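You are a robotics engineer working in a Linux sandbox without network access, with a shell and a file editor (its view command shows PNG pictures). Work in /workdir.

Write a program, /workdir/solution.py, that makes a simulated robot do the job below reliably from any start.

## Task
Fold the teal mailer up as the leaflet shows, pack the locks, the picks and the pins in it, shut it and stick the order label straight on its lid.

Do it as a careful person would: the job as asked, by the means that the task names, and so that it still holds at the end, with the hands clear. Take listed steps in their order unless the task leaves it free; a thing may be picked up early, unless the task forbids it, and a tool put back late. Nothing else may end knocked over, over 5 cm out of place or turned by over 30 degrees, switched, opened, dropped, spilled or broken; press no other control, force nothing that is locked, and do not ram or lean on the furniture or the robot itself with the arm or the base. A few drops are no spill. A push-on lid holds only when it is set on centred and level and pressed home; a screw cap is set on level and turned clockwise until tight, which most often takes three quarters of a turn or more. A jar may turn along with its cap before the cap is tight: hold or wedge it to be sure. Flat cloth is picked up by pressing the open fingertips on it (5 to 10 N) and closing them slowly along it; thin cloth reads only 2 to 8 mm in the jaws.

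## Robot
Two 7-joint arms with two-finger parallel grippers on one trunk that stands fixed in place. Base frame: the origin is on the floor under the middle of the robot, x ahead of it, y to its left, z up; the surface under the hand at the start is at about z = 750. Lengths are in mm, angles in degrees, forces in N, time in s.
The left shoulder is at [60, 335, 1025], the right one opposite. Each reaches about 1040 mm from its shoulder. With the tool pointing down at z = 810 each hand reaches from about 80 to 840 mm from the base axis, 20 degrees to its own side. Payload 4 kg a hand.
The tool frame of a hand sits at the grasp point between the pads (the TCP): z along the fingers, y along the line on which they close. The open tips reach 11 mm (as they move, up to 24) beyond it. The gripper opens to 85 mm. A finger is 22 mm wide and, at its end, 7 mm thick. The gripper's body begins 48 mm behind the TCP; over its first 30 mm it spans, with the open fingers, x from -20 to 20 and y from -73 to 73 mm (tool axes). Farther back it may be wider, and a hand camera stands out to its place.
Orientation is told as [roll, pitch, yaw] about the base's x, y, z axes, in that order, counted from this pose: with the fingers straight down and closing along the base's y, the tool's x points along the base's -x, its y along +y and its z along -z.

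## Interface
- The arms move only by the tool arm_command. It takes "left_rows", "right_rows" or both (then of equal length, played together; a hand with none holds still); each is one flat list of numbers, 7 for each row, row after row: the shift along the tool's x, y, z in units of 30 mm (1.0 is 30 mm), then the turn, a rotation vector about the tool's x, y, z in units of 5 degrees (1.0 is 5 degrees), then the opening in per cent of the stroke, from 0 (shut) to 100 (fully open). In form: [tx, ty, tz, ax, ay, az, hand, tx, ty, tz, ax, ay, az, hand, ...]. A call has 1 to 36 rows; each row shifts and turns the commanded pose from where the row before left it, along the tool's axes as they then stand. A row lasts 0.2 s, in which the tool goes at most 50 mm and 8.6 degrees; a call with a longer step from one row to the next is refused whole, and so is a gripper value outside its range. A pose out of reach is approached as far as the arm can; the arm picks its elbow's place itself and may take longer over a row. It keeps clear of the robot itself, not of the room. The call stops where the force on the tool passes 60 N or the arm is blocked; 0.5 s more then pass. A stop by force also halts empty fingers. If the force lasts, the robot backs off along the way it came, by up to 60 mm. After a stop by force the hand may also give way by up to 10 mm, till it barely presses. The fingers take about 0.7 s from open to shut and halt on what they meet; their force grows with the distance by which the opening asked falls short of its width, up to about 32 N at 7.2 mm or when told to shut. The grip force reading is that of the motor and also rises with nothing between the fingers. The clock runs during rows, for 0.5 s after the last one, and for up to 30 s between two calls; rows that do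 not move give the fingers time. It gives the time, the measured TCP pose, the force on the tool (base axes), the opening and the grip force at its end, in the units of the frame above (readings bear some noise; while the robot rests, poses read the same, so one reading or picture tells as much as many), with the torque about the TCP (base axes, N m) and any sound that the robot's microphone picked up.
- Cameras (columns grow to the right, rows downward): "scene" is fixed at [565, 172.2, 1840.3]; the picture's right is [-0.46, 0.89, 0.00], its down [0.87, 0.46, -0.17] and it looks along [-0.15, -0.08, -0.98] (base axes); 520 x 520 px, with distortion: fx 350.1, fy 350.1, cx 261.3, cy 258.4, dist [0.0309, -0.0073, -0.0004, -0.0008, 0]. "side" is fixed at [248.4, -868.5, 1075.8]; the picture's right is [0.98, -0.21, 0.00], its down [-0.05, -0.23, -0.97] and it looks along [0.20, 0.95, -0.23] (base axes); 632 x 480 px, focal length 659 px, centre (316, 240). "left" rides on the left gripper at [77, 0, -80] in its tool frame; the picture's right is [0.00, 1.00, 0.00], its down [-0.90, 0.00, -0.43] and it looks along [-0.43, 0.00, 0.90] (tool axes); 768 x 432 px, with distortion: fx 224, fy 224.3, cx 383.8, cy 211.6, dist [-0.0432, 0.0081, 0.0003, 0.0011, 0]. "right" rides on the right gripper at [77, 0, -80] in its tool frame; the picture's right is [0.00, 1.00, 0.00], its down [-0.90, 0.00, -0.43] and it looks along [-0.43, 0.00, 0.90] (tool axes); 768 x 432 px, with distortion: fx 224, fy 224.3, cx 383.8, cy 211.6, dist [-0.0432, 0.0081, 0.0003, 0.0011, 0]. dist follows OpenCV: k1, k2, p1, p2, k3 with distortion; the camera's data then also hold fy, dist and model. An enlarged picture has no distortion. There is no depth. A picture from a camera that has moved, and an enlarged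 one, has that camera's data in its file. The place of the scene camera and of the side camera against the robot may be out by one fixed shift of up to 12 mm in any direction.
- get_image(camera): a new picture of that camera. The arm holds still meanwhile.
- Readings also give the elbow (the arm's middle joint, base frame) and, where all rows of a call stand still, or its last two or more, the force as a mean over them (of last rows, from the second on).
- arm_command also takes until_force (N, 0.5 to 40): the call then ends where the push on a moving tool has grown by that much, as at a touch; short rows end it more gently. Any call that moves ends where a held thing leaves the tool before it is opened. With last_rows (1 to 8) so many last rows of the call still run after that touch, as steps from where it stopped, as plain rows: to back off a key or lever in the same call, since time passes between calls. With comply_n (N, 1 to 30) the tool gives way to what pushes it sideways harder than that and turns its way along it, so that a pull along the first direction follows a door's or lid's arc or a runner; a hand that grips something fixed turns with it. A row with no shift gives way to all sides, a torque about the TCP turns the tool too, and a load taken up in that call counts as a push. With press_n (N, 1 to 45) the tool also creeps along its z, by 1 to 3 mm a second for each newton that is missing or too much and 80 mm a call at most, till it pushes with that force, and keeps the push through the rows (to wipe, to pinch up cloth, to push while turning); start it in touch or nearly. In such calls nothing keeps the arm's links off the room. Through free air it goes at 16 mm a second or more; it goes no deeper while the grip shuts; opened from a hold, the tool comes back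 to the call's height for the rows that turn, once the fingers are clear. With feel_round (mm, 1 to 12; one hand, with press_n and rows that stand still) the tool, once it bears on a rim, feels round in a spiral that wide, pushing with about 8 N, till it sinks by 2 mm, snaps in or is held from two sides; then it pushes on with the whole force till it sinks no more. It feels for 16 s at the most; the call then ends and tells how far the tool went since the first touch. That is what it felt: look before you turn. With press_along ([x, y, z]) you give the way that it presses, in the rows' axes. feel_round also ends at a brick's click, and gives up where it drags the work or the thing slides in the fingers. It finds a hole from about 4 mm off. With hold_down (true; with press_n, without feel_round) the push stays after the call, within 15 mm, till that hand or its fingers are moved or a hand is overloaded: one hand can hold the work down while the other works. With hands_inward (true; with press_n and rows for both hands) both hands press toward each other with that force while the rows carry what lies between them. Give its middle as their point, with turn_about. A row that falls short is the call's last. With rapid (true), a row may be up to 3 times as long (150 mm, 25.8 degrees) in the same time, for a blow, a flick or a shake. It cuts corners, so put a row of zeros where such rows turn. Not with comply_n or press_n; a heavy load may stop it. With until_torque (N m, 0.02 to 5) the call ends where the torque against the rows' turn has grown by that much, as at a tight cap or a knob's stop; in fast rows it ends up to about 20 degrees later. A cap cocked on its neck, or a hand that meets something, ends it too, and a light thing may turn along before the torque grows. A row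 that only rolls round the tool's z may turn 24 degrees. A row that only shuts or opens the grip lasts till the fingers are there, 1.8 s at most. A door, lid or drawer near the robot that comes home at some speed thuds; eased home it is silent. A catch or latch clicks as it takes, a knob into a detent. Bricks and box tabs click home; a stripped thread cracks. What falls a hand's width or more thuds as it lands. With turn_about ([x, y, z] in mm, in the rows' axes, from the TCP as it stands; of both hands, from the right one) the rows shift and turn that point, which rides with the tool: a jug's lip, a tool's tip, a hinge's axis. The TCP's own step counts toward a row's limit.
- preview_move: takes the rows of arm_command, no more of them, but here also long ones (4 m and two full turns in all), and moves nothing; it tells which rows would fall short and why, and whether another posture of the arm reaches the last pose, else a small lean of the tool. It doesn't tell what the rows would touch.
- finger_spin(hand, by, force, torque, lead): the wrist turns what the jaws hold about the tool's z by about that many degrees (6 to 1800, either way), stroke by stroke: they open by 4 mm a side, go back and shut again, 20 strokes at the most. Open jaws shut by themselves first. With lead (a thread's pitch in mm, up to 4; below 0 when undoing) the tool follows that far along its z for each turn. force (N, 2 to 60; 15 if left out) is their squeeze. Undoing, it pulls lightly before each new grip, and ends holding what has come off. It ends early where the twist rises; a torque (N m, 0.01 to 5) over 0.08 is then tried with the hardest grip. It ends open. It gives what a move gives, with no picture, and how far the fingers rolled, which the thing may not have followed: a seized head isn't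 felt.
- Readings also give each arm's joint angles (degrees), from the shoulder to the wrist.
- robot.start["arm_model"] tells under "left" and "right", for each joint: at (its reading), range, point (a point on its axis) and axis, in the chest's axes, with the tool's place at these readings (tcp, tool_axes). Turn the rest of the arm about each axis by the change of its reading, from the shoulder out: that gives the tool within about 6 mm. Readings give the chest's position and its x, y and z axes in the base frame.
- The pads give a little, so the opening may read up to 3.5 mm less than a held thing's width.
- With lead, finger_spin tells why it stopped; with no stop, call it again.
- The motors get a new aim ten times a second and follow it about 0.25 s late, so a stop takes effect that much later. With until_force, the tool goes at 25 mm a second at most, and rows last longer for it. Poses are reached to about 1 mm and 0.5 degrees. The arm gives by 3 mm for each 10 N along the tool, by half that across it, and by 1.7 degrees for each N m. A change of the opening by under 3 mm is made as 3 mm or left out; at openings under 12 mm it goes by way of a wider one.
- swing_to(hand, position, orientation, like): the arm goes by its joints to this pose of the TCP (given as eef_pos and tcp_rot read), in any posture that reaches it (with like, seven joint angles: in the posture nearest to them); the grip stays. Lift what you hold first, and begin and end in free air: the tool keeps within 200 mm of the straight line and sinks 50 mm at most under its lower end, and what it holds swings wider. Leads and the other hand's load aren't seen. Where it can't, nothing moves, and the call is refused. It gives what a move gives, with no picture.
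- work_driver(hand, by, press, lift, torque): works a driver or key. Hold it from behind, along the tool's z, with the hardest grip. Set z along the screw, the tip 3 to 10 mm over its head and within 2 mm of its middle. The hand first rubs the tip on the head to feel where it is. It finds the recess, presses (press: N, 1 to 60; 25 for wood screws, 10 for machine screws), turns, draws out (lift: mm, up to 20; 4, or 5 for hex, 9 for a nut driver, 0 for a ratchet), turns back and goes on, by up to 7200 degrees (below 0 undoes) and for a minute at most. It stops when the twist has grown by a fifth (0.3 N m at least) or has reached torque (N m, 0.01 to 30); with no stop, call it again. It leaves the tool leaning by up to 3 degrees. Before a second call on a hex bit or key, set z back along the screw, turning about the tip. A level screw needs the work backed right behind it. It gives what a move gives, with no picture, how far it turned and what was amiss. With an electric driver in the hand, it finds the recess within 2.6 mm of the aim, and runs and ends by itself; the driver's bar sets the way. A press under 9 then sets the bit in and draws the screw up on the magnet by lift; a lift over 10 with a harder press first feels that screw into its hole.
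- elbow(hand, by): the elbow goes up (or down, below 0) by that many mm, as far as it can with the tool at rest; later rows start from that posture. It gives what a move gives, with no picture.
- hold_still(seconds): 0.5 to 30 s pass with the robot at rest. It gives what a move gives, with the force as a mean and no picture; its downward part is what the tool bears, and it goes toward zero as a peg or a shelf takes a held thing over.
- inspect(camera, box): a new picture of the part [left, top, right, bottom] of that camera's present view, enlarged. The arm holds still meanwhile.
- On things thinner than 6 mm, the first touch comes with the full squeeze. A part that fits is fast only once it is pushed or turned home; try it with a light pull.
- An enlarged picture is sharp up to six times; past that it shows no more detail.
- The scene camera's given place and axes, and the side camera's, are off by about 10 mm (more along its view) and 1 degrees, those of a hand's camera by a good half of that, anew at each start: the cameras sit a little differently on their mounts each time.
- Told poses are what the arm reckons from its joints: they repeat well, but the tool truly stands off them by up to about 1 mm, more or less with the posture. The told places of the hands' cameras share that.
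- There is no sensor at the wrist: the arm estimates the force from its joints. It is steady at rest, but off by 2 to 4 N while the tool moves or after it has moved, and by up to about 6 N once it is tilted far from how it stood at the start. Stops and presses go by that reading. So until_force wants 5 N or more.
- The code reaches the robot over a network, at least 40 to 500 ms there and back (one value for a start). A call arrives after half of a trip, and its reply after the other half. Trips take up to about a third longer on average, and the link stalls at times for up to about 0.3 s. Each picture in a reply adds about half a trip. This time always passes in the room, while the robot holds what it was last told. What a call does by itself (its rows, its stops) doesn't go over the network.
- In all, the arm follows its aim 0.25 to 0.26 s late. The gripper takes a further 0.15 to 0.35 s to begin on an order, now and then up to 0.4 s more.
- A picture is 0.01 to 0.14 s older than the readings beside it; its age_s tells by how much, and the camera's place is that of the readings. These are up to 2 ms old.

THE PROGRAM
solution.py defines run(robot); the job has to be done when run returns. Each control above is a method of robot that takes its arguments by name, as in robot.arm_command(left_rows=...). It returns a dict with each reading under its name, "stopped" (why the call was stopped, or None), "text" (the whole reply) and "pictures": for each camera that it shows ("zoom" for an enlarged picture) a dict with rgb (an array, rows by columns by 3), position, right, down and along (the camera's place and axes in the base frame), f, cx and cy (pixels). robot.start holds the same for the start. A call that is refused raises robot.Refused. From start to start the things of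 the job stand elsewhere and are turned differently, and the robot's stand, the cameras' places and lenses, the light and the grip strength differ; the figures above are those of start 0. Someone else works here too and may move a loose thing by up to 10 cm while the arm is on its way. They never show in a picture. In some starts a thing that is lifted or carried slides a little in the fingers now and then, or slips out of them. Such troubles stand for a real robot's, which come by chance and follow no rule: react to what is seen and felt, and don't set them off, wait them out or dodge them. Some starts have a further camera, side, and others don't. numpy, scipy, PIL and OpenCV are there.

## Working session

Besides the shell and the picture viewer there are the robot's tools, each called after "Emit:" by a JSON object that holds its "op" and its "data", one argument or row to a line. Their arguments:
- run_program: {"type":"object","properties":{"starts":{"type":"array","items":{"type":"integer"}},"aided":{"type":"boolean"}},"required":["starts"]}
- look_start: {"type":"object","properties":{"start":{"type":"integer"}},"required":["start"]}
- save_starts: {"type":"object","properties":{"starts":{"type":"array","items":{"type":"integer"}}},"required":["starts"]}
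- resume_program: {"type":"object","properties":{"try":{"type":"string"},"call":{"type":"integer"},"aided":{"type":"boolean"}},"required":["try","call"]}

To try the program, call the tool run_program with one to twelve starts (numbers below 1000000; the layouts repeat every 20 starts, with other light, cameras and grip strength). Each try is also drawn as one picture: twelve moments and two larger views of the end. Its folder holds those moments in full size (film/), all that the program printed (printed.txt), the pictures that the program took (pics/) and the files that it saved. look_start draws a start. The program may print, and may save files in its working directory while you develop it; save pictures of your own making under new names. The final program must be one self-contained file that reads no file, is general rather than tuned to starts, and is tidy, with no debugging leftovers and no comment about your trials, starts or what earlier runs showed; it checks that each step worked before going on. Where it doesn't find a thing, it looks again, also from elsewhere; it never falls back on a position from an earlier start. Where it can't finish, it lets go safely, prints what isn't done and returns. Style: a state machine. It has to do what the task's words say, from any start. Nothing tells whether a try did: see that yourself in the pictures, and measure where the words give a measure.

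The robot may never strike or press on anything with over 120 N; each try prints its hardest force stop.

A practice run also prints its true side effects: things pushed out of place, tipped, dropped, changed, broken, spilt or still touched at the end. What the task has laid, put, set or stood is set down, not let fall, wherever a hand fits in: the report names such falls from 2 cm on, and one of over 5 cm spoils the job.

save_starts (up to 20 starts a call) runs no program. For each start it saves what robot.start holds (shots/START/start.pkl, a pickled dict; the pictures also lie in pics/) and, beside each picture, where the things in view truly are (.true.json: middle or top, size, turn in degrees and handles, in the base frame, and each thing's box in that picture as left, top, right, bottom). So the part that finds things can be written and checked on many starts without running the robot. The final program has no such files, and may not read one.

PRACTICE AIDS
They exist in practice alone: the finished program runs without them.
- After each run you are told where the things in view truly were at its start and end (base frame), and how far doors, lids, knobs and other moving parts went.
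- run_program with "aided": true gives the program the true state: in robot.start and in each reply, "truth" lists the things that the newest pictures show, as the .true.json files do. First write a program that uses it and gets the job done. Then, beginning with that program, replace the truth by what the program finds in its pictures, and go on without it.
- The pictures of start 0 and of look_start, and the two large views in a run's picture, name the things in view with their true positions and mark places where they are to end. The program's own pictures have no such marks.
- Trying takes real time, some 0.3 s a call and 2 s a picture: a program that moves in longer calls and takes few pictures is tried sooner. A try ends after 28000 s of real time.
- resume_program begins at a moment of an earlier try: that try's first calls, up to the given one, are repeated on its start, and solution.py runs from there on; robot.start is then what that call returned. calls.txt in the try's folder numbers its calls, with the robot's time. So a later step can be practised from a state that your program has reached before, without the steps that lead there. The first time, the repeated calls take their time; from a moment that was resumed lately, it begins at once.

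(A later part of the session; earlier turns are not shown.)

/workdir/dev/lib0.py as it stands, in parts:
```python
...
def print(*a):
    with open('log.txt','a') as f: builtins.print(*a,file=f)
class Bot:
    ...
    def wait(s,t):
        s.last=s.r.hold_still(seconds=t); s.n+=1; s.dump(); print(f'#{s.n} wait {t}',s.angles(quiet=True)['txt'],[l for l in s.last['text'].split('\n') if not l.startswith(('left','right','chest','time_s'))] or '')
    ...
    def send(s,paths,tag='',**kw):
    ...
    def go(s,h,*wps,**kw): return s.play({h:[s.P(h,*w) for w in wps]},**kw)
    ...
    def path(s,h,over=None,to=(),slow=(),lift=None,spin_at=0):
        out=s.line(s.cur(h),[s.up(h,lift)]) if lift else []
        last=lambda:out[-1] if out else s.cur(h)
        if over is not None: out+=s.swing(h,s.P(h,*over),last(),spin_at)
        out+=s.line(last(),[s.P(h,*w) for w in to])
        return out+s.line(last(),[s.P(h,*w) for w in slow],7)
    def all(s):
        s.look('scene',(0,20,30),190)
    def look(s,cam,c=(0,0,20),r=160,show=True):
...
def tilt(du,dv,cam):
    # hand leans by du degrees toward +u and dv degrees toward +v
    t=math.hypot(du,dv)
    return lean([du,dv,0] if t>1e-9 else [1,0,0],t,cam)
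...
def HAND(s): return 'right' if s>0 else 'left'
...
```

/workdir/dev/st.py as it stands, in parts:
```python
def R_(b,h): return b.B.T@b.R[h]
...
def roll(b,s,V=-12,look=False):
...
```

View /tmp/a.png

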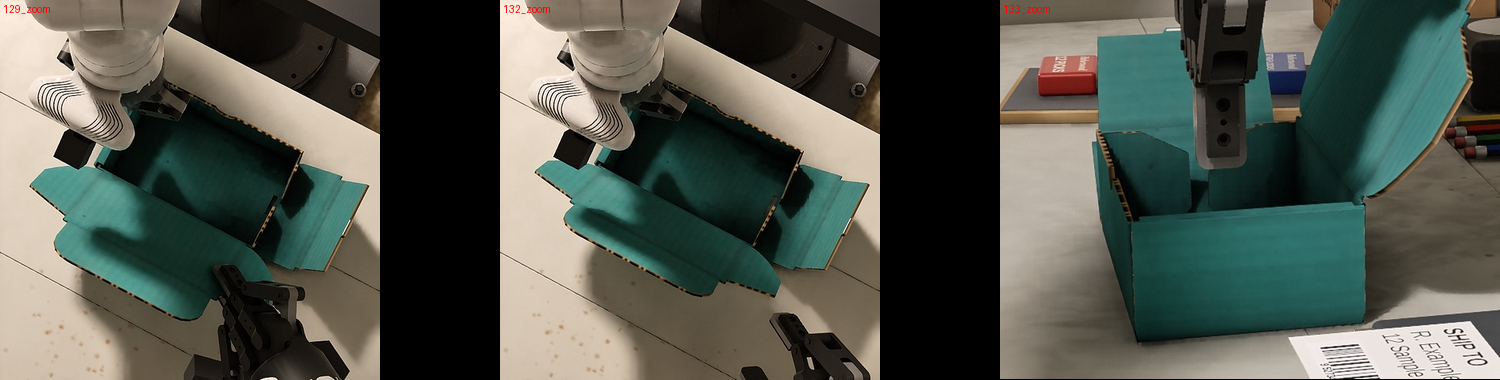

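```bash
cd /workdir; ls; ls dev; cat dev/lib0.py
```

```text
__pycache__
dev
pics
runs
shots
solution.py
start0
e1.py
e2.py
e3.py
e4.py
e5.py
e6.py
e7.py
fitk.py
layouts.pkl
lib0.py
log.sh
mk.py
sheet.py
st.py
st_old.py
vis.py
import numpy as np, cv2, math
from scipy.spatial.transform import Rotation as Rot
R0 = np.diag([-1.0, 1.0, -1.0])
HANDS=('left','right')
np.set_printoptions(precision=1,suppress=True,linewidth=200)
def rpy2R(rpy): return Rot.from_euler('xyz', rpy, degrees=True).as_matrix() @ R0
def R2rpy(R): return Rot.from_matrix(R @ R0.T).as_euler('xyz', degrees=True)
def unit(v):
    v=np.asarray(v,float); return v/np.linalg.norm(v)
def rot(axis,deg): return Rot.from_rotvec(unit(axis)*math.radians(deg)).as_matrix()
def sind(a): return math.sin(math.radians(a))
def cosd(a): return math.cos(math.radians(a))
def frame(z, x):
    z=unit(z); x=np.asarray(x,float); x=unit(x-z*(x@z)); return np.column_stack([x,np.cross(z,x),z])
def reach(g):
    y=37-42.5*(1-g/100); return 11+math.sqrt(57.5**2-y*y)-44
import builtins
_LOG=[]
def print(*a):
    with open('log.txt','a') as f: builtins.print(*a,file=f)
class Bot:
    def __init__(s, robot):
        s.r=robot; s.last=robot.start
        s.p={};s.R={}
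        for h in HANDS: s.sync(h)
        s.g={h:float(np.clip(s.last[h+'_opening']/0.85,0,100)) for h in HANDS}
        for h in HANDS:
            if s.g[h]<3: s.g[h]=0
        s.o=np.zeros(3); s.B=np.eye(3); s.n=0; s.seen={}
        if RESUME:
            s.n=RESUME['n']; LID[0]=RESUME.get('lid',58); s.o=np.array(RESUME['o']); s.B=np.array(RESUME['B']); s.g=RESUME['g']
            s.p={h:np.array(v) for h,v in RESUME['p'].items()}; s.R={h:np.array(v) for h,v in RESUME['R'].items()}
    def dump(s):
        import json
        with open('state.txt','a') as f: f.write(json.dumps(dict(n=s.n,lid=float(LID[0]),o=s.o.tolist(),B=s.B.tolist(),g=s.g,p={h:v.tolist() for h,v in s.p.items()},R={h:v.tolist() for h,v in s.R.items()},m={k:list(map(float,s.last[k])) for k in s.last if k.endswith(('eef_pos','tcp_rot','joint angles','wrist_force','wrist_torque'))}))+'\n')
    def wait(s,t):
        s.last=s.r.hold_still(seconds=t); s.n+=1; s.dump(); print(f'#{s.n} wait {t}',s.angles(quiet=True)['txt'],[l for l in s.last['text'].split('\n') if not l.startswith(('left','right','chest','time_s'))] or '')
    def setbox(s,c,yaw):
        s.o=np.array([c[0],c[1],750.]); s.B=rot([0,0,1],yaw)
    def sync(s,h):
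        s.p[h]=np.array(s.last[h+'_eef_pos']); s.R[h]=rpy2R(s.last[h+'_tcp_rot'])
    def W(s,tip,R,g):
        R=s.B@R
        return (s.o+s.B@np.array(tip,float)-R[:,2]*reach(g),R,g)
    def tip(s,h,meas=True):
        if meas:
            R=rpy2R(s.last[h+'_tcp_rot']); p=np.array(s.last[h+'_eef_pos'])
        else: R,p=s.R[h],s.p[h]
        return s.B.T@(p+R[:,2]*reach(s.g[h])-s.o)
    def line(s,start,wps,step=40,ang=8):
        out=[]; p0,Ra,_=start
        for p,R,g in wps:
            rv=Rot.from_matrix(Ra.T@R).as_rotvec(); roll=np.linalg.norm(p-p0)<1e-6 and np.linalg.norm(rv[:2])<1e-6
            n=max(1,math.ceil(np.linalg.norm(p-p0)/step-1e-6),math.ceil(np.degrees(np.linalg.norm(rv))/(23 if roll and ang>=8 else ang)-1e-6))
            out+=[(p0+(p-p0)*i/n,Ra@Rot.from_rotvec(rv*i/n).as_matrix(),g) for i in range(1,n+1)]
            p0,Ra=p,R
        return out
    def cur(s,h): return (s.p[h],s.R[h],s.g[h])
    def limb(s,h,p,R):
        sh=np.array([60,335 if h=='left' else -335,1025.]); w=p-310*R[:,2]; d=np.linalg.norm(w-sh); e=(w-sh)/d; d=min(max(d,150),730)
        a=(421**2-314**2+d*d)/(2*d)
        return sh,sh+e*a+unit(Z-e*e[2])*math.sqrt(max(421**2-a*a,1)),w
    def P(s,h,tip,R,g=0,push=None):
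        p,R,g=s.W(tip,R,g)
        if push is None: return p,R,g
        F=s.B@np.array(push,float); sh,el,w=s.limb(h,p,R); z=R[:,2]; t=p+z*reach(g)
        n=unit(np.cross(el-sh,w-el)); m=unit(np.cross(w-el,z)+1e-6*n)
        d=0.3*z*(z@F)+0.15*(F-z*(z@F)); turn=np.zeros(3)
        for at,ax,k in ((sh,Z,1030),(sh,n,1030),(sh,unit(el-sh),1030),(el,n,1030),(w,unit(w-el),700),(w,m,700)):
            a=ax*(ax@np.cross(t-at,F))/1000/k; turn+=a; d+=np.cross(a,p-at)
        return p+d,Rot.from_rotvec(turn).as_matrix()@R,g
    def twist(s,h,p,R):
        sh,el,w=s.limb(h,p,R)
        r=R.T@(el-w); return -math.degrees(math.atan2(r[1],r[0]))%360
    def swing(s,h,goal,start=None,spin_at=0):
        p0,Ra,g0=start or s.cur(h); p1,Rb,g=goal
        ax=np.cross(Ra[:,2],Rb[:,2]); an=math.degrees(math.atan2(np.linalg.norm(ax),Ra[:,2]@Rb[:,2])); ax=ax if an>1e-4 else Z
        M=(rot(ax,an)@Ra).T@Rb; d=math.degrees(math.atan2(M[1,0],M[0,0]))
        n=max(1,math.ceil(np.linalg.norm(p1-p0)/45),math.ceil(an/6))
        mid=[(p0+(p1-p0)*i/n,rot(ax,an*i/n)@Ra) for i in range(n+1)]
        tw=np.degrees(np.unwrap(np.radians([s.twist(h,*m) for m in mid])))
        j7=s.last[h+'_joint angles'][6]; t0=180+j7 if h=='left' else 180-j7
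        tw+=360*round((t0-tw[0])/360)
        end=(tw[-1]+d)%360; d=end-tw[-1]
        # share of the roll done before, during and after the travel
        lo=lambda t:np.clip(t,25,335)
        pre=0; dur=float(np.clip(d,-5*n,5*n)); rest=d-dur
        path=tw+dur*np.arange(n+1)/n
        cands=[rest*k for k in ((1,.75,.5,.25,0) if spin_at==0 else (0,.25,.5,.75,1))]
        pre=min(cands,key=lambda c:round(np.abs(path+c-lo(path+c)).max()/5))
        out=[]
        def roll(p,R,a):
            k=math.ceil(abs(a)/23-1e-9); return [(p,R@rot(Z,a*i/k),g) for i in range(1,k+1)]
        out+=roll(p0,Ra,pre)
        out+=[(mid[i][0],mid[i][1]@rot(Z,pre+dur*i/n),g) for i in range(1,n+1)]
        out+=roll(p1,out[-1][1],rest-pre)
        return out
    def fly(s,h,pre,goal,post=(),step=40,spin_at=0):
        out=s.line(s.cur(h),pre,step); st=out[-1] if out else s.cur(h)
        out+=s.swing(h,goal,st,spin_at)
        return out+s.line(out[-1],post,step)
    def up(s,h,z,g=None):
        p,R,g0=s.cur(h); tipz=p[2]+R[2,2]*reach(g0)
        return (p+Z*max(0,750+z-tipz),R,g0 if g is None else g)
    def send(s,paths,tag='',**kw):
        N=max(len(v) for v in paths.values())
        paths={h:list(v)+[v[-1]]*(N-len(v)) for h,v in paths.items()}
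        for i in range(0,N,36):
            rows={}
            for h,v in paths.items():
                p0,Ra=s.p[h],s.R[h]; rows[h]=[]
                for p,R,g in v[i:i+36]:
                    r=[*(Ra.T@(p-p0)/30),*(np.degrees(Rot.from_matrix(Ra.T@R).as_rotvec())/5)]
                    rows[h]+=[round(float(x),7) for x in r]+[float(g)]; p0,Ra=p,R
                s.p[h],s.R[h],s.g[h]=p0,Ra,g
            s.last=s.r.arm_command(**{h+'_rows':r for h,r in rows.items()},**kw); s.n+=1
            extra=[l for l in s.last['text'].split('\n') if not l.startswith(('left_','right_','chest','time_s','stopped in','left joints','right joints'))]
            if extra: print('   TEXT',extra)
            if s.last['stopped'] or any('short' in l for l in extra):
                for h in rows: s.sync(h)
                break
        f=lambda v,d=1:' '.join(f'{x:.{d}f}' for x in v)
        txt=f'#{s.n} {tag}'
        for h,v in paths.items():
            e=np.degrees(Rot.from_matrix(v[-1][1].T@rpy2R(s.last[h+'_tcp_rot'])).magnitude())
            aim=s.B.T@(v[-1][0]+v[-1][1][:,2]*reach(v[-1][2])-s.o); d=s.tip(h)-aim; aim=s.tip(h); F=s.B.T@np.array(s.last[h+'_wrist_force'])
            txt+=f" {h[0]}[{f(aim,0)}]"+(f" d{np.linalg.norm(d):.0f}" if np.linalg.norm(d)>2.5 else '')+(f' {e:.0f}deg' if e>2.5 else '')+(f" F({f(F,0)})" if np.abs(F).max()>2.5 else '')
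            if s.g[h]<90 and s.last[h+'_opening']>s.g[h]*.85+1: txt+=f" op{s.last[h+'_opening']:.1f}"
            if np.linalg.norm(d)>6+np.linalg.norm(F): print(s.last['text'])
        if s.last['stopped']: txt+=' STOP '+s.last['stopped'][:100]
        print(txt,'|',s.angles(quiet=True)['txt']); s.dump()
        return s.last
    def play(s,paths,step=40,ang=8,tag='',**kw):
        out={h:[] for h in paths}; cur={h:s.cur(h) for h in paths}
        for k in range(max(len(v) for v in paths.values())):
            goal={h:v[min(k,len(v)-1)] for h,v in paths.items()}
            n=max(len(s.line(cur[h],[goal[h]],step,min(ang,7.99))) for h in paths)
            for h in paths:
                p0,Ra,_=cur[h]; p,R,g=goal[h]; rv=Rot.from_matrix(Ra.T@R).as_rotvec()
                out[h]+=[(p0+(p-p0)*i/n,Ra@Rot.from_rotvec(rv*i/n).as_matrix(),g) for i in range(1,n+1)]
            cur=goal
        return s.send(out,tag,**kw)
    def go(s,h,*wps,**kw): return s.play({h:[s.P(h,*w) for w in wps]},**kw)
    def two(s,paths,**kw): return s.play({h:[s.P(h,*w) for w in v] for h,v in paths.items()},**kw)
    def path(s,h,over=None,to=(),slow=(),lift=None,spin_at=0):
        out=s.line(s.cur(h),[s.up(h,lift)]) if lift else []
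        last=lambda:out[-1] if out else s.cur(h)
        if over is not None: out+=s.swing(h,s.P(h,*over),last(),spin_at)
        out+=s.line(last(),[s.P(h,*w) for w in to])
        return out+s.line(last(),[s.P(h,*w) for w in slow],7)
    def all(s):
        s.look('scene',(0,20,30),190)
    def look(s,cam,c=(0,0,20),r=160,show=True):
        pic=s.r.start['pictures'].get(cam) if cam in('scene','side') else None
        if cam in ('scene','side'):
            pic=CAMS[cam]
            d=s.o+s.B@np.array(c,float)-pic[0]; z=d@pic[3]
            x,y=pic[5]+pic[4]*(d@pic[1])/z,pic[6]+pic[4]*(d@pic[2])/z; k=pic[4]*r/z
            a=0.76 if cam=='side' else 1
            out=s.r.inspect(camera=cam,box=[int(max(0,x-k)),int(max(0,y-k*a)),int(x+k),int(y+k*a)])
        else: out=s.r.get_image(camera=cam)
        s.n+=1
        if show: s.angles(out)
        s.dump()
        return out
    def angles(s,out=None,quiet=False):
        out=out or s.last; t=out.get('truth') or []
        txt=[]; A={short(x['name']):x.get('now',x) for x in t}
        for k,x in A.items():
            if k=='teal_mailer':
                c=s.B.T@(np.array(x['centre'])-s.o); yaw=x['yaw']-np.degrees(np.arctan2(s.B[1,0],s.B[0,0]))
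                st=f"box({c[0]:.0f},{c[1]:.0f},{c[2]:.0f}) {yaw:.0f}deg"+(f" tilt {x['tilt']}" if x['tilt'] else '')
            elif not isinstance(x,dict): st=f'{x:.0f}'.replace('-0','0')
            else: continue
            if s.seen.get(k,'0')!=st: txt.append(st if k=='teal_mailer' else f'{k}={st}')
            s.seen[k]=st
        A['txt']=' '.join(sorted(txt))
        if not quiet and txt: print(f'#{s.n}   ',A['txt'])
        return A
def short(n):
    return n.replace('teal mailer ','').replace('right ','R').replace('left ','L').replace(' wall','').replace(' ','_')
Z=np.array([0,0,1.])
def lean(d,t,cam):
    d=unit(d); return frame(-d*sind(t)-Z*cosd(t),cam)
def relocate(b):
    A=b.angles(quiet=True)['teal_mailer']; b.setbox(A['centre'],A['yaw'])

def tilt(du,dv,cam):
    # hand leans by du degrees toward +u and dv degrees toward +v
    t=math.hypot(du,dv)
    return lean([du,dv,0] if t>1e-9 else [1,0,0],t,cam)
def press_z(R):
    c=abs(R[2,2]); return 2.6+11*abs(R[2,0])+7*abs(R[2,1])
def HAND(s): return 'right' if s>0 else 'left'
def pw(t,keys):
    keys=np.array(keys,float); return np.array([np.interp(t,keys[:,0],keys[:,k]) for k in range(1,keys.shape[1])])

def kinematics(m,q):
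    R=np.eye(3); t=np.zeros(3); P=[];A=[]
    for p,a,d in zip(m['point'],m['axis'],np.array(q)-m['at']):
        p=R@p+t; a=R@unit(a); P.append(p);A.append(a); Q=rot(a,d); R=Q@R; t=Q@(t-p)+p
    return np.array(P)+[0,0,1025],np.array(A),R@m['tcp']+t+[0,0,1025],R@np.array(m['tool_axes']).T
```

```bash
cd /workdir; cat dev/st.py; cat dev/e7.py; cat dev/mk.py; cat dev/log.sh; cat dev/sheet.py
```

```text
def R_(b,h): return b.B.T@b.R[h]
def front(b,top=152):
    RL=tilt(-40,0,[-1,0,0]); RR=tilt(0,1,[0,-1,0]); z=press_z(RL)
    b.send({'left':b.path('left',([-150,0,200],RL)),'right':b.path('right',([60,-120,200],RR))})
    b.send({'left':b.path('left',None,[([30,-5,20],RL)],[([30,-5,z],RL,0,[0,0,-35])]),
            'right':b.path('right',None,[([22,-124,25],RR)],[([22,-124,0],RR,0,[0,0,-2])])})
    F=13
    b.two({'left':[([30,-5,z],RL,0,[0,0,-35]),([30,-5,z],RL,0,[0,-F,-35])],'right':[([22,-117.5,0],RR,0,[0,0,-2])]+[([22,-62.5-55*cosd(a)-1.4*sind(a),53*sind(a)],RR,0,[0,F,pw(a,[(0,-2),(3,4),(20,2),(45,-3)])[0]]) for a in range(0,46,3)]},step=4,tag='lift')
    b.two({'left':[([30,-5,z],RL,0,[0,0,-15]),([30,-5,20],RL),([0,32,20],RL),([0,32,z],RL),([0,32,z],RL,0,[0,-3,-30])],'right':[([22,-125,38],RR),([22,-125,5],RR)]},step=10)
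    def at(a):
        if a<=90: return ([22,-51.5-11-1.4-55*cosd(a),max(5,55*sind(a)-15)],RR,0)
        f=pw(a,[(90,3),(134,4),(144,14),(160,14)])[0]
        return ([22,-51.5-11-1.4*sind(a)-42*cosd(a),1.4-1.4*cosd(a)+42*sind(a)],RR,0,[0,f*sind(a),f*cosd(a)])
    b.go('right',*[at(a) for a in (*range(15,136,8),*np.linspace(135,top,7)[1:])],step=10,tag='over')
    b.wait(5)
    b.go('right',*[at(a) for a in range(top-10,64,-10)],([22,-110,90],RR,0),step=14)
    b.go('left',([0,32,20],RL,0),([-100,32,150],RL,0))
GAM=45
LID=[58.]
def need(b,**kw):
    A=b.angles(quiet=True)
    for k,(lo,hi) in kw.items():
        if k in A and not lo<=A[k]<=hi: b.look('side',(0,30,60),170); raise SystemExit(f'{k}={A[k]}')
def lidgrip(wall,back,push=None,g=0,out=0):
    Q=rot([1,0,0],-back); R=Q@tilt(-GAM,0,[1,0,0])
    return (np.array([0,51.5+55.5*cosd(wall),1.35+55.5*sind(wall)])+Q@[-68,0,LID[0]]-R[:,2]*out,R,g,push)
def back(b):
    H=tilt(10,0,[1,0,0]); hp=np.array([-15,-1,press_z(H)])
    n=unit([-0.33,0.944,0]); RL=lean(n,-1,n); e=np.array([-97,194.5,0])
    b.send({'left':b.path('left',(e+n*18+Z*120,RL),[(e+n*18+Z*20,RL)],[(e+n*18,RL,0,[0,0,-3])]),'right':b.path('right',(hp+Z*100,H),[(hp+Z*15,H)],[(hp,H,0,[0,0,-30])],lift=100)})
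    F=9
    def arc(a): return ([-97,107+87.5*cosd(a)+1.4*sind(a),85*sind(a)]+n*11,RL,0,-n*F+Z*pw(a,[(0,-3),(3,1),(20,0),(45,-3)])[0])
    b.two({'left':[(e+n*11,RL,0,[0,0,-3])]+[arc(a) for a in (*range(0,21,2),*range(23,42,3))],'right':[(hp,H,0,[0,0,-30]),(hp,H,0,n*F-Z*30)]},step=5,tag='lift')
    b.two({'left':[([-100,v,z],tilt(-ln,0,n)) for v,z,ln in ((174,59,3),(162,64,7),(148,68,12),(133,70,16),(118,70,20),(98,68,20))],'right':[(hp,H,0,[0,3,-30])]},step=10)
    G=lidgrip(0,0)[1]
    b.go('left',([-104,150,72],tilt(-20,0,n)),([-110,180,90],tilt(-20,0,n)),([-115,180,130],tilt(-20,0,n)),step=25)
    b.send({'left':b.path('left',([-150,140,120],G,100),[([-150,140,110],G,100),([-84,140,42],G,100)])})
    b.go('left',([-76,122,50],G,70),([-68,110,59],G,30),*[lidgrip(0,0)]*3,step=25,tag='grip')
    b.go('left',lidgrip(0,0,[0,0,-22]),step=4,tag='seat'); LID[0]=b.tip('left')[2]-1.35; print('LID',LID)
    def held(t): return lidgrip(t,pw(t,[(0,0),(30,0),(90,25),(135,28)])[0],[0,*pw(t,[(0,0,1),(45,-2,1),(70,-3,-8),(90,-4,-18),(110,-1,-18),(135,2,-15)])])
    b.go('left',*[held(t) for t in range(10,91,10)],step=10,tag='up')
    b.go('right',(hp+[0,0,20],H),(hp+[60,-10,130],H)); need(b,back=(82,98))
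    b.go('left',*[held(t) for t in (100,110,117,123,129,133)],step=10,tag='over'); need(b,back=(122,140))
    b.wait(3)
    b.go('left',*[lidgrip(t,k,[0,0,-16]) for t,k in ((120,34),(105,42),(88,52))],step=10,tag='back'); need(b,back=(82,94))
def unlid(b):
    b.go('left',lidgrip(88,52),lidgrip(75,52),lidgrip(72,52,None,40),lidgrip(72,52,None,70),lidgrip(72,52,None,70,90),step=25,tag='unlid')
def relid(b,back=40):
    LID[0]=58
    b.send({'left':b.path('left',lidgrip(70,45,None,100,110),[lidgrip(70,45,None,100,10)],lift=120)})
    b.go('left',lidgrip(78,25,None,60,4),lidgrip(88,5,None,25),lidgrip(88,0,None,16),*[lidgrip(88,0)]*3,step=15,tag='relid')
    b.go('left',lidgrip(88,0,[0,-1,-18]),step=4,tag='seat'); LID[0]=b.tip('left')[2]-56.8; print('LID',LID)
    b.go('left',lidgrip(88,back,[0,-1,-16]),tag='lean')
def hold(b,s,lean_=12):
    h=HAND(s); R=tilt(lean_*s,0,[s,0,0]); u=45*s
    b.send({h:b.path(h,([u+20*s,-56,110],R,45),[([u,-56,20],R,45)],[([u,-53,20],R,25),([u,-51.5,20],R,0),([u,-51.5,20],R,0),([u,-51.5,20],R,0),([u,-51.5,20],R,0,[0,0,-4])],lift=110)},tag='hold')
    return lambda F:([u,-51.5,20],R,0,F)
def release(b,s):
    h=HAND(s); R=R_(b,h); u=45*s
    b.go(h,([u,-51.5,20],R,0),([u,-53,20],R,30),([u,-54,20],R,45),([u,-54,20],R,45),([u+20*s,-54,110],R,45),tag='release')
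def ear(b,s,f,wall,top,a0=0):
    # f=-1 front, +1 back
    h=HAND(s); ln=40 if f>0 else 20; R=tilt(ln*s,0,[-s,0,0] if f>0 else [s,0,0])
    up=np.array([0,f*cosd(wall),sind(wall)]); nn=np.array([0,-f*sind(wall),cosd(wall)]); o=np.array([s,0,0.])
    base=np.array([85*s,51.5*f,1.35])+up*(5+11*sind(ln))
    def at(a):
        out=o*sind(a)-nn*cosd(a); rho=1.35+11*abs(out@R[:,0])+7*abs(out@R[:,1])
        p=base+33*(o*cosd(a)+nn*sind(a))+out*rho; p[2]=max(p[2],6+11*sind(ln))
        return (p,R)
    p=at(a0)[0]+[4*s,f*16,0]
    b.send({h:b.path(h,(p-R[:,2]*110,R),[(p,R)],lift=110)})
    b.go(h,*[at(a) for a in np.linspace(a0,top,14)],step=12,tag='ear')
    b.wait(3)
    b.go(h,*[at(a) for a in np.linspace(top,75,5)[1:]],(at(75)[0]-R[:,2]*60,R),step=20)
def side(b,s,holder):
    h=HAND(s); o=HAND(-s); RL=tilt(-s,0,[-s,0,0]); V=-25; F=6
    b.send({h:b.path(h,([222*s,V,110],RL),[([222*s,V,20],RL)],[([222*s,V,0],RL,0,[0,0,-3])],lift=110)})
    def arc(a): return ([s*(147+57.5*cosd(a)+1.4*sind(a)+11),V,55*sind(a)],RL,0,[-s*F,0,pw(a,[(0,-3),(3,1),(20,0),(45,-2)])[0]])
    b.two({h:[([215.5*s,V,0],RL,0,[0,0,-3])]+[arc(a) for a in range(0,43,3)],o:[holder([0,0,-14]),holder([s*F,0,-14])]},step=4,tag='lift')
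    b.two({h:[([u*s,V,z],RL) for u,z in ((190,38),(178,39),(166,39),(154,39))],o:[holder([0,0,-14])]},step=10)
    G=tilt(0,0,[0,1,0]); V=-12
    b.send({h:b.path(h,None,[([205*s,-25,42],RL),([205*s,-25,80],RL)])})
    b.send({h:b.path(h,([175*s,V,80],G,75),[([175*s,V,80],G,75),([175*s,V,26],G,75)],[([160*s,V,26],G,45),([149*s,V,26],G,15),([148*s,V,26],G,0),([148*s,V,26],G,0),([148*s,V,26],G,0)])},tag='grip')
    def held(t): return ([s*(88+55.4*cosd(t)+pw(t,[(0,4.6),(90,0)])[0]),V,1.35+55.4*sind(t)+pw(t,[(0,24.6),(90,26)])[0]],G)
    b.go(h,*[held(t) for t in range(10,91,10)],step=10,tag='outer')
    b.go(h,(held(70)[0],G,0),(held(60)[0],G,50),(held(55)[0],G,70),([125*s,V,115],G,70),step=25)
def roll(b,s,V=-12,look=False):
    h=HAND(s)
    def jaw(lean_,op,u,z):
        R=tilt(s*lean_,0,[0,1,0]); across=np.array([-s*cosd(lean_),0,sind(lean_)])
        return (np.array([s*u,V,z])+across*op/2,R,op/0.85)
    b.send({h:b.path(h,jaw(0,45,215,125),[jaw(30,45,215,100),jaw(30,45,205,50)],lift=125)})
    for seg in ([(30,45,150,48),(30,45,120,47),(30,45,92,46),(20,42,91,40),(10,40,91,34),(0,38,91,28)],[(0,25,92,26),(0,15,91,25)],[(0,9,89.4,25),(0,9,89.4,25)],[(0,0,85.3,25),(0,0,85.3,25),(0,0,85.3,25)]):
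        b.go(h,*[jaw(*k) for k in seg],step=9,tag=str(seg[-1]))
        if look: b.look('side',(s*80,0,50),100,show=False)
def run(robot):
    b=Bot(robot); R=R_(b,'right'); b.all()
    b.go('right',([85.3,-12,24],R,0),step=1); b.wait(1)
    b.go('right',([85.3,-12,24],R,16),([85.3,-12,24],R,16)); b.wait(1)
    b.go('right',([85.3,-12,24],R,45),([85.3,-12,24],R,45)); b.wait(2)
    b.go('right',([85.3,-12,80],R,45),([85.3,-12,80],R,0),([85.3,-12,80],R,0),([85.3,-12,80],R,0),([85.3,-12,80],R,0)); b.look('side',(60,0,40),90)
    b.go('right',([85.3,-12,64],R,0),([85.3,-12,58,],R,0,[0,0,-15]),step=3); b.wait(1)
    b.go('right',([85.3,-12,80],R,0)); b.wait(1); b.all()
    b.go('left',lidgrip(88,40,None,0),lidgrip(86,40,None,40),lidgrip(84,40,None,70),lidgrip(84,40,None,70,90),step=25,tag='unlid'); b.wait(3); b.all();  b.look('side',(0,0,40),120)
import sys,pickle,glob,json
n=int(sys.argv[2]); st=pickle.load(open(f'/workdir/shots/{n}/start.pkl','rb'))
c={k:[p['position'].tolist(),p['right'].tolist(),p['down'].tolist(),p['along'].tolist(),p['f'],p['cx'],p['cy']] for k,p in st['pictures'].items() if k in('scene','side')}
res=None
if len(sys.argv)>3:
    d=glob.glob(f'/workdir/runs/{int(sys.argv[3]):03d}_*')[0]
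    res=[r for r in map(json.loads,open(d+'/state.txt')) if r['n']<=int(sys.argv[4])][-1]; assert res['n']==int(sys.argv[4]),res['n']
src=open('/workdir/dev/lib0.py').read()+f"CAMS={{k:[np.array(x) for x in v] for k,v in {c!r}.items()}}\nRESUME={res!r}\nARM={st['arm_model']!r}\n"+open('/workdir/dev/st.py').read()+open(f'/workdir/dev/{sys.argv[1]}.py').read()
open('/workdir/solution.py','w').write(src)
#!/bin/bash
d=$(ls -dt /workdir/runs/*/ | head -1); cat $d/log.txt 2>/dev/null | cut -c1-${1:-220}; tail -5 $d/printed.txt | cut -c1-300
import sys,glob,os
from PIL import Image, ImageDraw
run=sys.argv[1]
d=sorted(glob.glob('/workdir/runs/*'),key=os.path.getmtime)[-1] if run=='l' else sorted(glob.glob(f'/workdir/runs/{int(run):03d}_*'))[0]
fs=[f for f in sorted(glob.glob(d+'/pics/*.png')) if not os.path.basename(f).startswith('000')]
w=int(sys.argv[2]) if len(sys.argv)>2 else 480
if len(sys.argv)>3:
    sel=sys.argv[3]
    if ':' in sel: fs=eval(f'fs[{sel}]')
    elif sel[0].isalpha(): fs=[f for f in fs if sel in f.split('/')[-1]]
    else: fs=[f for f in fs if str(int(os.path.basename(f).split('_')[0])) in sel.split(',')]
nc=min(len(fs),max(1,1600//w)); ims=[]
for f in fs:
    im=Image.open(f).convert('RGB'); k=min(w/im.width,0.76*w/im.height); im=im.resize((int(im.width*k),int(im.height*k)),Image.LANCZOS)
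    ImageDraw.Draw(im).text((3,3),os.path.basename(f)[:-4],fill=(255,0,0)); ims.append(im)
h=max(i.height for i in ims)
W=Image.new('RGB',(nc*w,h*((len(ims)+nc-1)//nc)))
for i,im in enumerate(ims): W.paste(im,((i%nc)*w,(i//nc)*h))
W.save('/tmp/a.png'); print(d,len(fs),W.size)
```

View /workdir/start0/pics/000_scene.png

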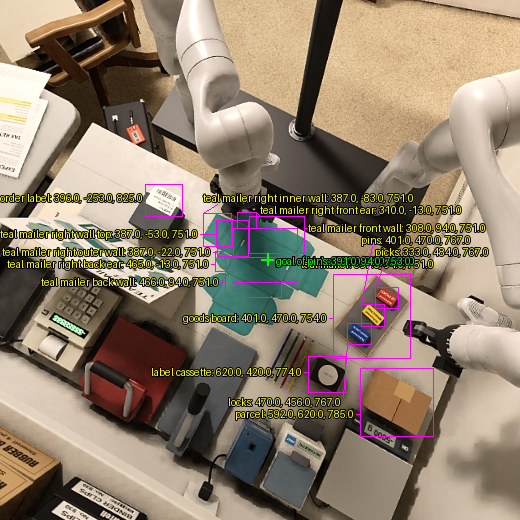

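```bash
cd /workdir; ls runs | tail -5; ls runs/031*; ls runs/031*/pics; cat runs/031*/log.txt | cut -c1-200; python3 dev/sheet.py 31 520; ls start0/pics; cat dev/vis.py
```

```text
027_start0
028_start0
029_start0
030_start0
031_start0
calls.txt
film
film.png
log.txt
pics
printed.txt
solution.py
state.txt
114_zoom.json
114_zoom.png
123_zoom.json
123_zoom.png
129_zoom.json
129_zoom.png
132_zoom.json
132_zoom.png
133_zoom.json
133_zoom.png
#82    Lback_ear=90 Rback_ear=90 Rinner=110 Router=90 Rwall_top=71 back=86 box(1,-0,1) 1deg front=89 lid=-37
#83  r[86 -12 26] F(-0 -1 3) op9.5 | 
#84 wait 1  
#85  r[85 -12 25] | Rinner=106 Rlid_wing=-1 Rwall_top=73 box(0,0,2) -0deg
#86 wait 1 Rback_ear=89 Rinner=105 Rwall_top=74 
#87  r[85 -12 25] | Rinner=104 Rwall_top=75
#88 wait 2  
#89  r[85 -12 81] | box(-0,-1,2) -0deg
#90    Rfront_ear=90
   TEXT ['heard: click']
#91  r[85 -13 57] d8 F(1 -1 14) | Rfront_ear=89 Rinner=90 Rwall_top=89 box(-0,-1,1) -0deg lid=-38
#92 wait 1  
#93  r[86 -12 81] | box(-0,-1,3) -0deg tilt 1
#94 wait 1 box(-0,-1,3) -0deg tilt 2 
#96 unlid l[-133 136 149] | back=88 box(0,0,1) -0deg lid=-29
#97 wait 3  
/workdir/runs/031_start0 5 (1560, 790)
000_left.json
000_left.png
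000_right.json
000_right.png
000_scene.json
000_scene.png
000_side.json
000_side.png
import numpy as np, cv2, json
from PIL import Image
def load(path):
    d=json.load(open(path.replace('.png','.json')))
    for k in('position','right','down','along'): d[k]=np.array(d[k],float)
    d['rgb']=np.array(Image.open(path).convert('RGB'))
    return d
def project(c,P):
    P=np.asarray(P,float)-c['position']
    z=P@c['along']; x=(P@c['right'])/z; y=(P@c['down'])/z
    if 'dist' in c:
        k1,k2,p1,p2,k3=c['dist']; r2=x*x+y*y; k=1+r2*(k1+r2*(k2+r2*k3))
        x,y=x*k+2*p1*x*y+p2*(r2+2*x*x), y*k+p1*(r2+2*y*y)+2*p2*x*y
    return np.stack([c['cx']+c['f']*x,c['cy']+c.get('fy',c['f'])*y],-1)
def rect(c,x0,x1,y0,y1,z,s):
    X,Y=np.meshgrid(np.arange(x1,x0,-1/s),np.arange(y1,y0,-1/s),indexing='ij')
    uv=project(c,np.stack([X,Y,np.full_like(X,z)],-1)).astype(np.float32)
    return cv2.remap(c['rgb'],uv[...,0],uv[...,1],cv2.INTER_CUBIC)
```

View /tmp/a.png

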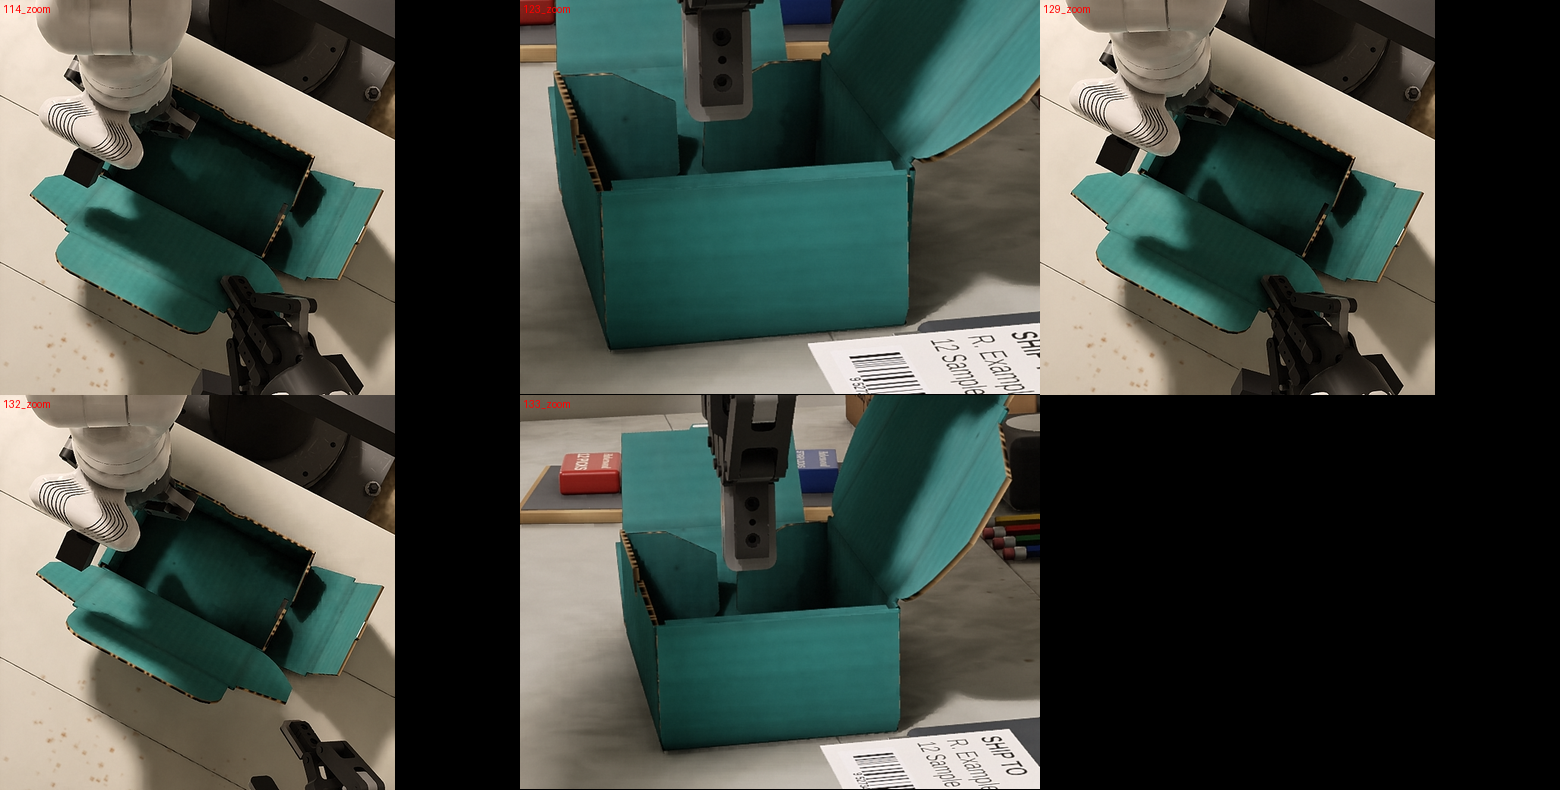

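```bash
cd /workdir; cat >> dev/st.py <<'EOF'
def pinch(b,s,V=-12):
    h=HAND(s); R=tilt(0,0,[0,1,0]); u=85.3*s
    b.send({h:b.path(h,([u,V,85],R,45),[([u,V,85],R,45),([u,V,85],R,45),([u,V,28],R,45)],[([u,V,28],R,25),([u,V,28],R,0),([u,V,28],R,0),([u,V,28],R,0),([u,V,28],R,0,[0,0,-8])],lift=80)},tag='pinch')
def lock(b,s,V=-12):
    h=HAND(s); R=R_(b,h); u=85.3*s
    for i in range(8):
        if b.last[h+'_opening']<10: break
        b.wait(2); print(b.last[h+'_opening'])
    b.go(h,([u,V,24],R,16),([u,V,24],R,16),([u,V,24],R,45),([u,V,24],R,45),([u,V,24],R,45),([u,V,24],R,45),([u,V,80],R,45),([u,V,80],R,0),([u,V,80],R,0),([u,V,80],R,0),([u,V,80],R,0))
    b.go(h,([u,V,64],R,0),([u,V,58,],R,0,[0,0,-15]),step=3); b.wait(1)
    b.go(h,([u,V,80],R,0))
EOF
cat > dev/e7.py <<'EOF'
def run(robot):
    b=Bot(robot)
    pinch(b,1)
    roll(b,-1)
    b.all()
    lock(b,-1)
    b.all(); b.look('side',(0,0,40),120)
EOF
python3 dev/mk.py e7 0 31 97; cat runs/031*/calls.txt | tail -8; tail -1 runs/031*/state.txt | cut -c1-200
```

```text
92 245.3 s hold_still
93 246.3 s arm_command
94 248.2 s hold_still
95 248.6 s inspect
96 251.0 s arm_command
97 254.9 s hold_still
98 255.3 s inspect
99 255.8 s inspect
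{"n": 99, "lid": 57.62226320708835, "o": [381.0, 93.0, 750.0], "B": [[2.220446049250313e-16, 1.0, 0.0], [-1.0, 2.220446049250313e-16, 0.0], [0.0, 0.0, 1.0]], "g": {"left": 70, "right": 0}, "p": {"left
```

Emit:
{"op": "resume_program", "data": {
  "try": "031",
  "call": 97,
  "aided": true
}}

```text
refused: try: one of 020_start0, 021_start0, 022_start0, 023_start0, 024_start0, 025_start0, 026_start0, 027_start0, 028_start0, 029_start0, 030_start0, 031_start0
```

```bash
cd /workdir; dev/log.sh; python3 dev/sheet.py l 520
```

```text
#82    Lback_ear=90 Rback_ear=90 Rinner=110 Router=90 Rwall_top=71 back=86 box(1,-0,1) 1deg front=89 lid=-37
#83  r[86 -12 26] F(-0 -1 3) op9.5 | 
#84 wait 1  
#85  r[85 -12 25] | Rinner=106 Rlid_wing=-1 Rwall_top=73 box(0,0,2) -0deg
#86 wait 1 Rback_ear=89 Rinner=105 Rwall_top=74 
#87  r[85 -12 25] | Rinner=104 Rwall_top=75
#88 wait 2  
#89  r[85 -12 81] | box(-0,-1,2) -0deg
#90    Rfront_ear=90
   TEXT ['heard: click']
#91  r[85 -13 57] d8 F(1 -1 14) | Rfront_ear=89 Rinner=90 Rwall_top=89 box(-0,-1,1) -0deg lid=-38
#92 wait 1  
#93  r[86 -12 81] | box(-0,-1,3) -0deg tilt 1
#94 wait 1 box(-0,-1,3) -0deg tilt 2 
#96 unlid l[-133 136 149] | back=88 box(0,0,1) -0deg lid=-29
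#97 wait 3  
/workdir/runs/031_start0 5 (1560, 790)
```

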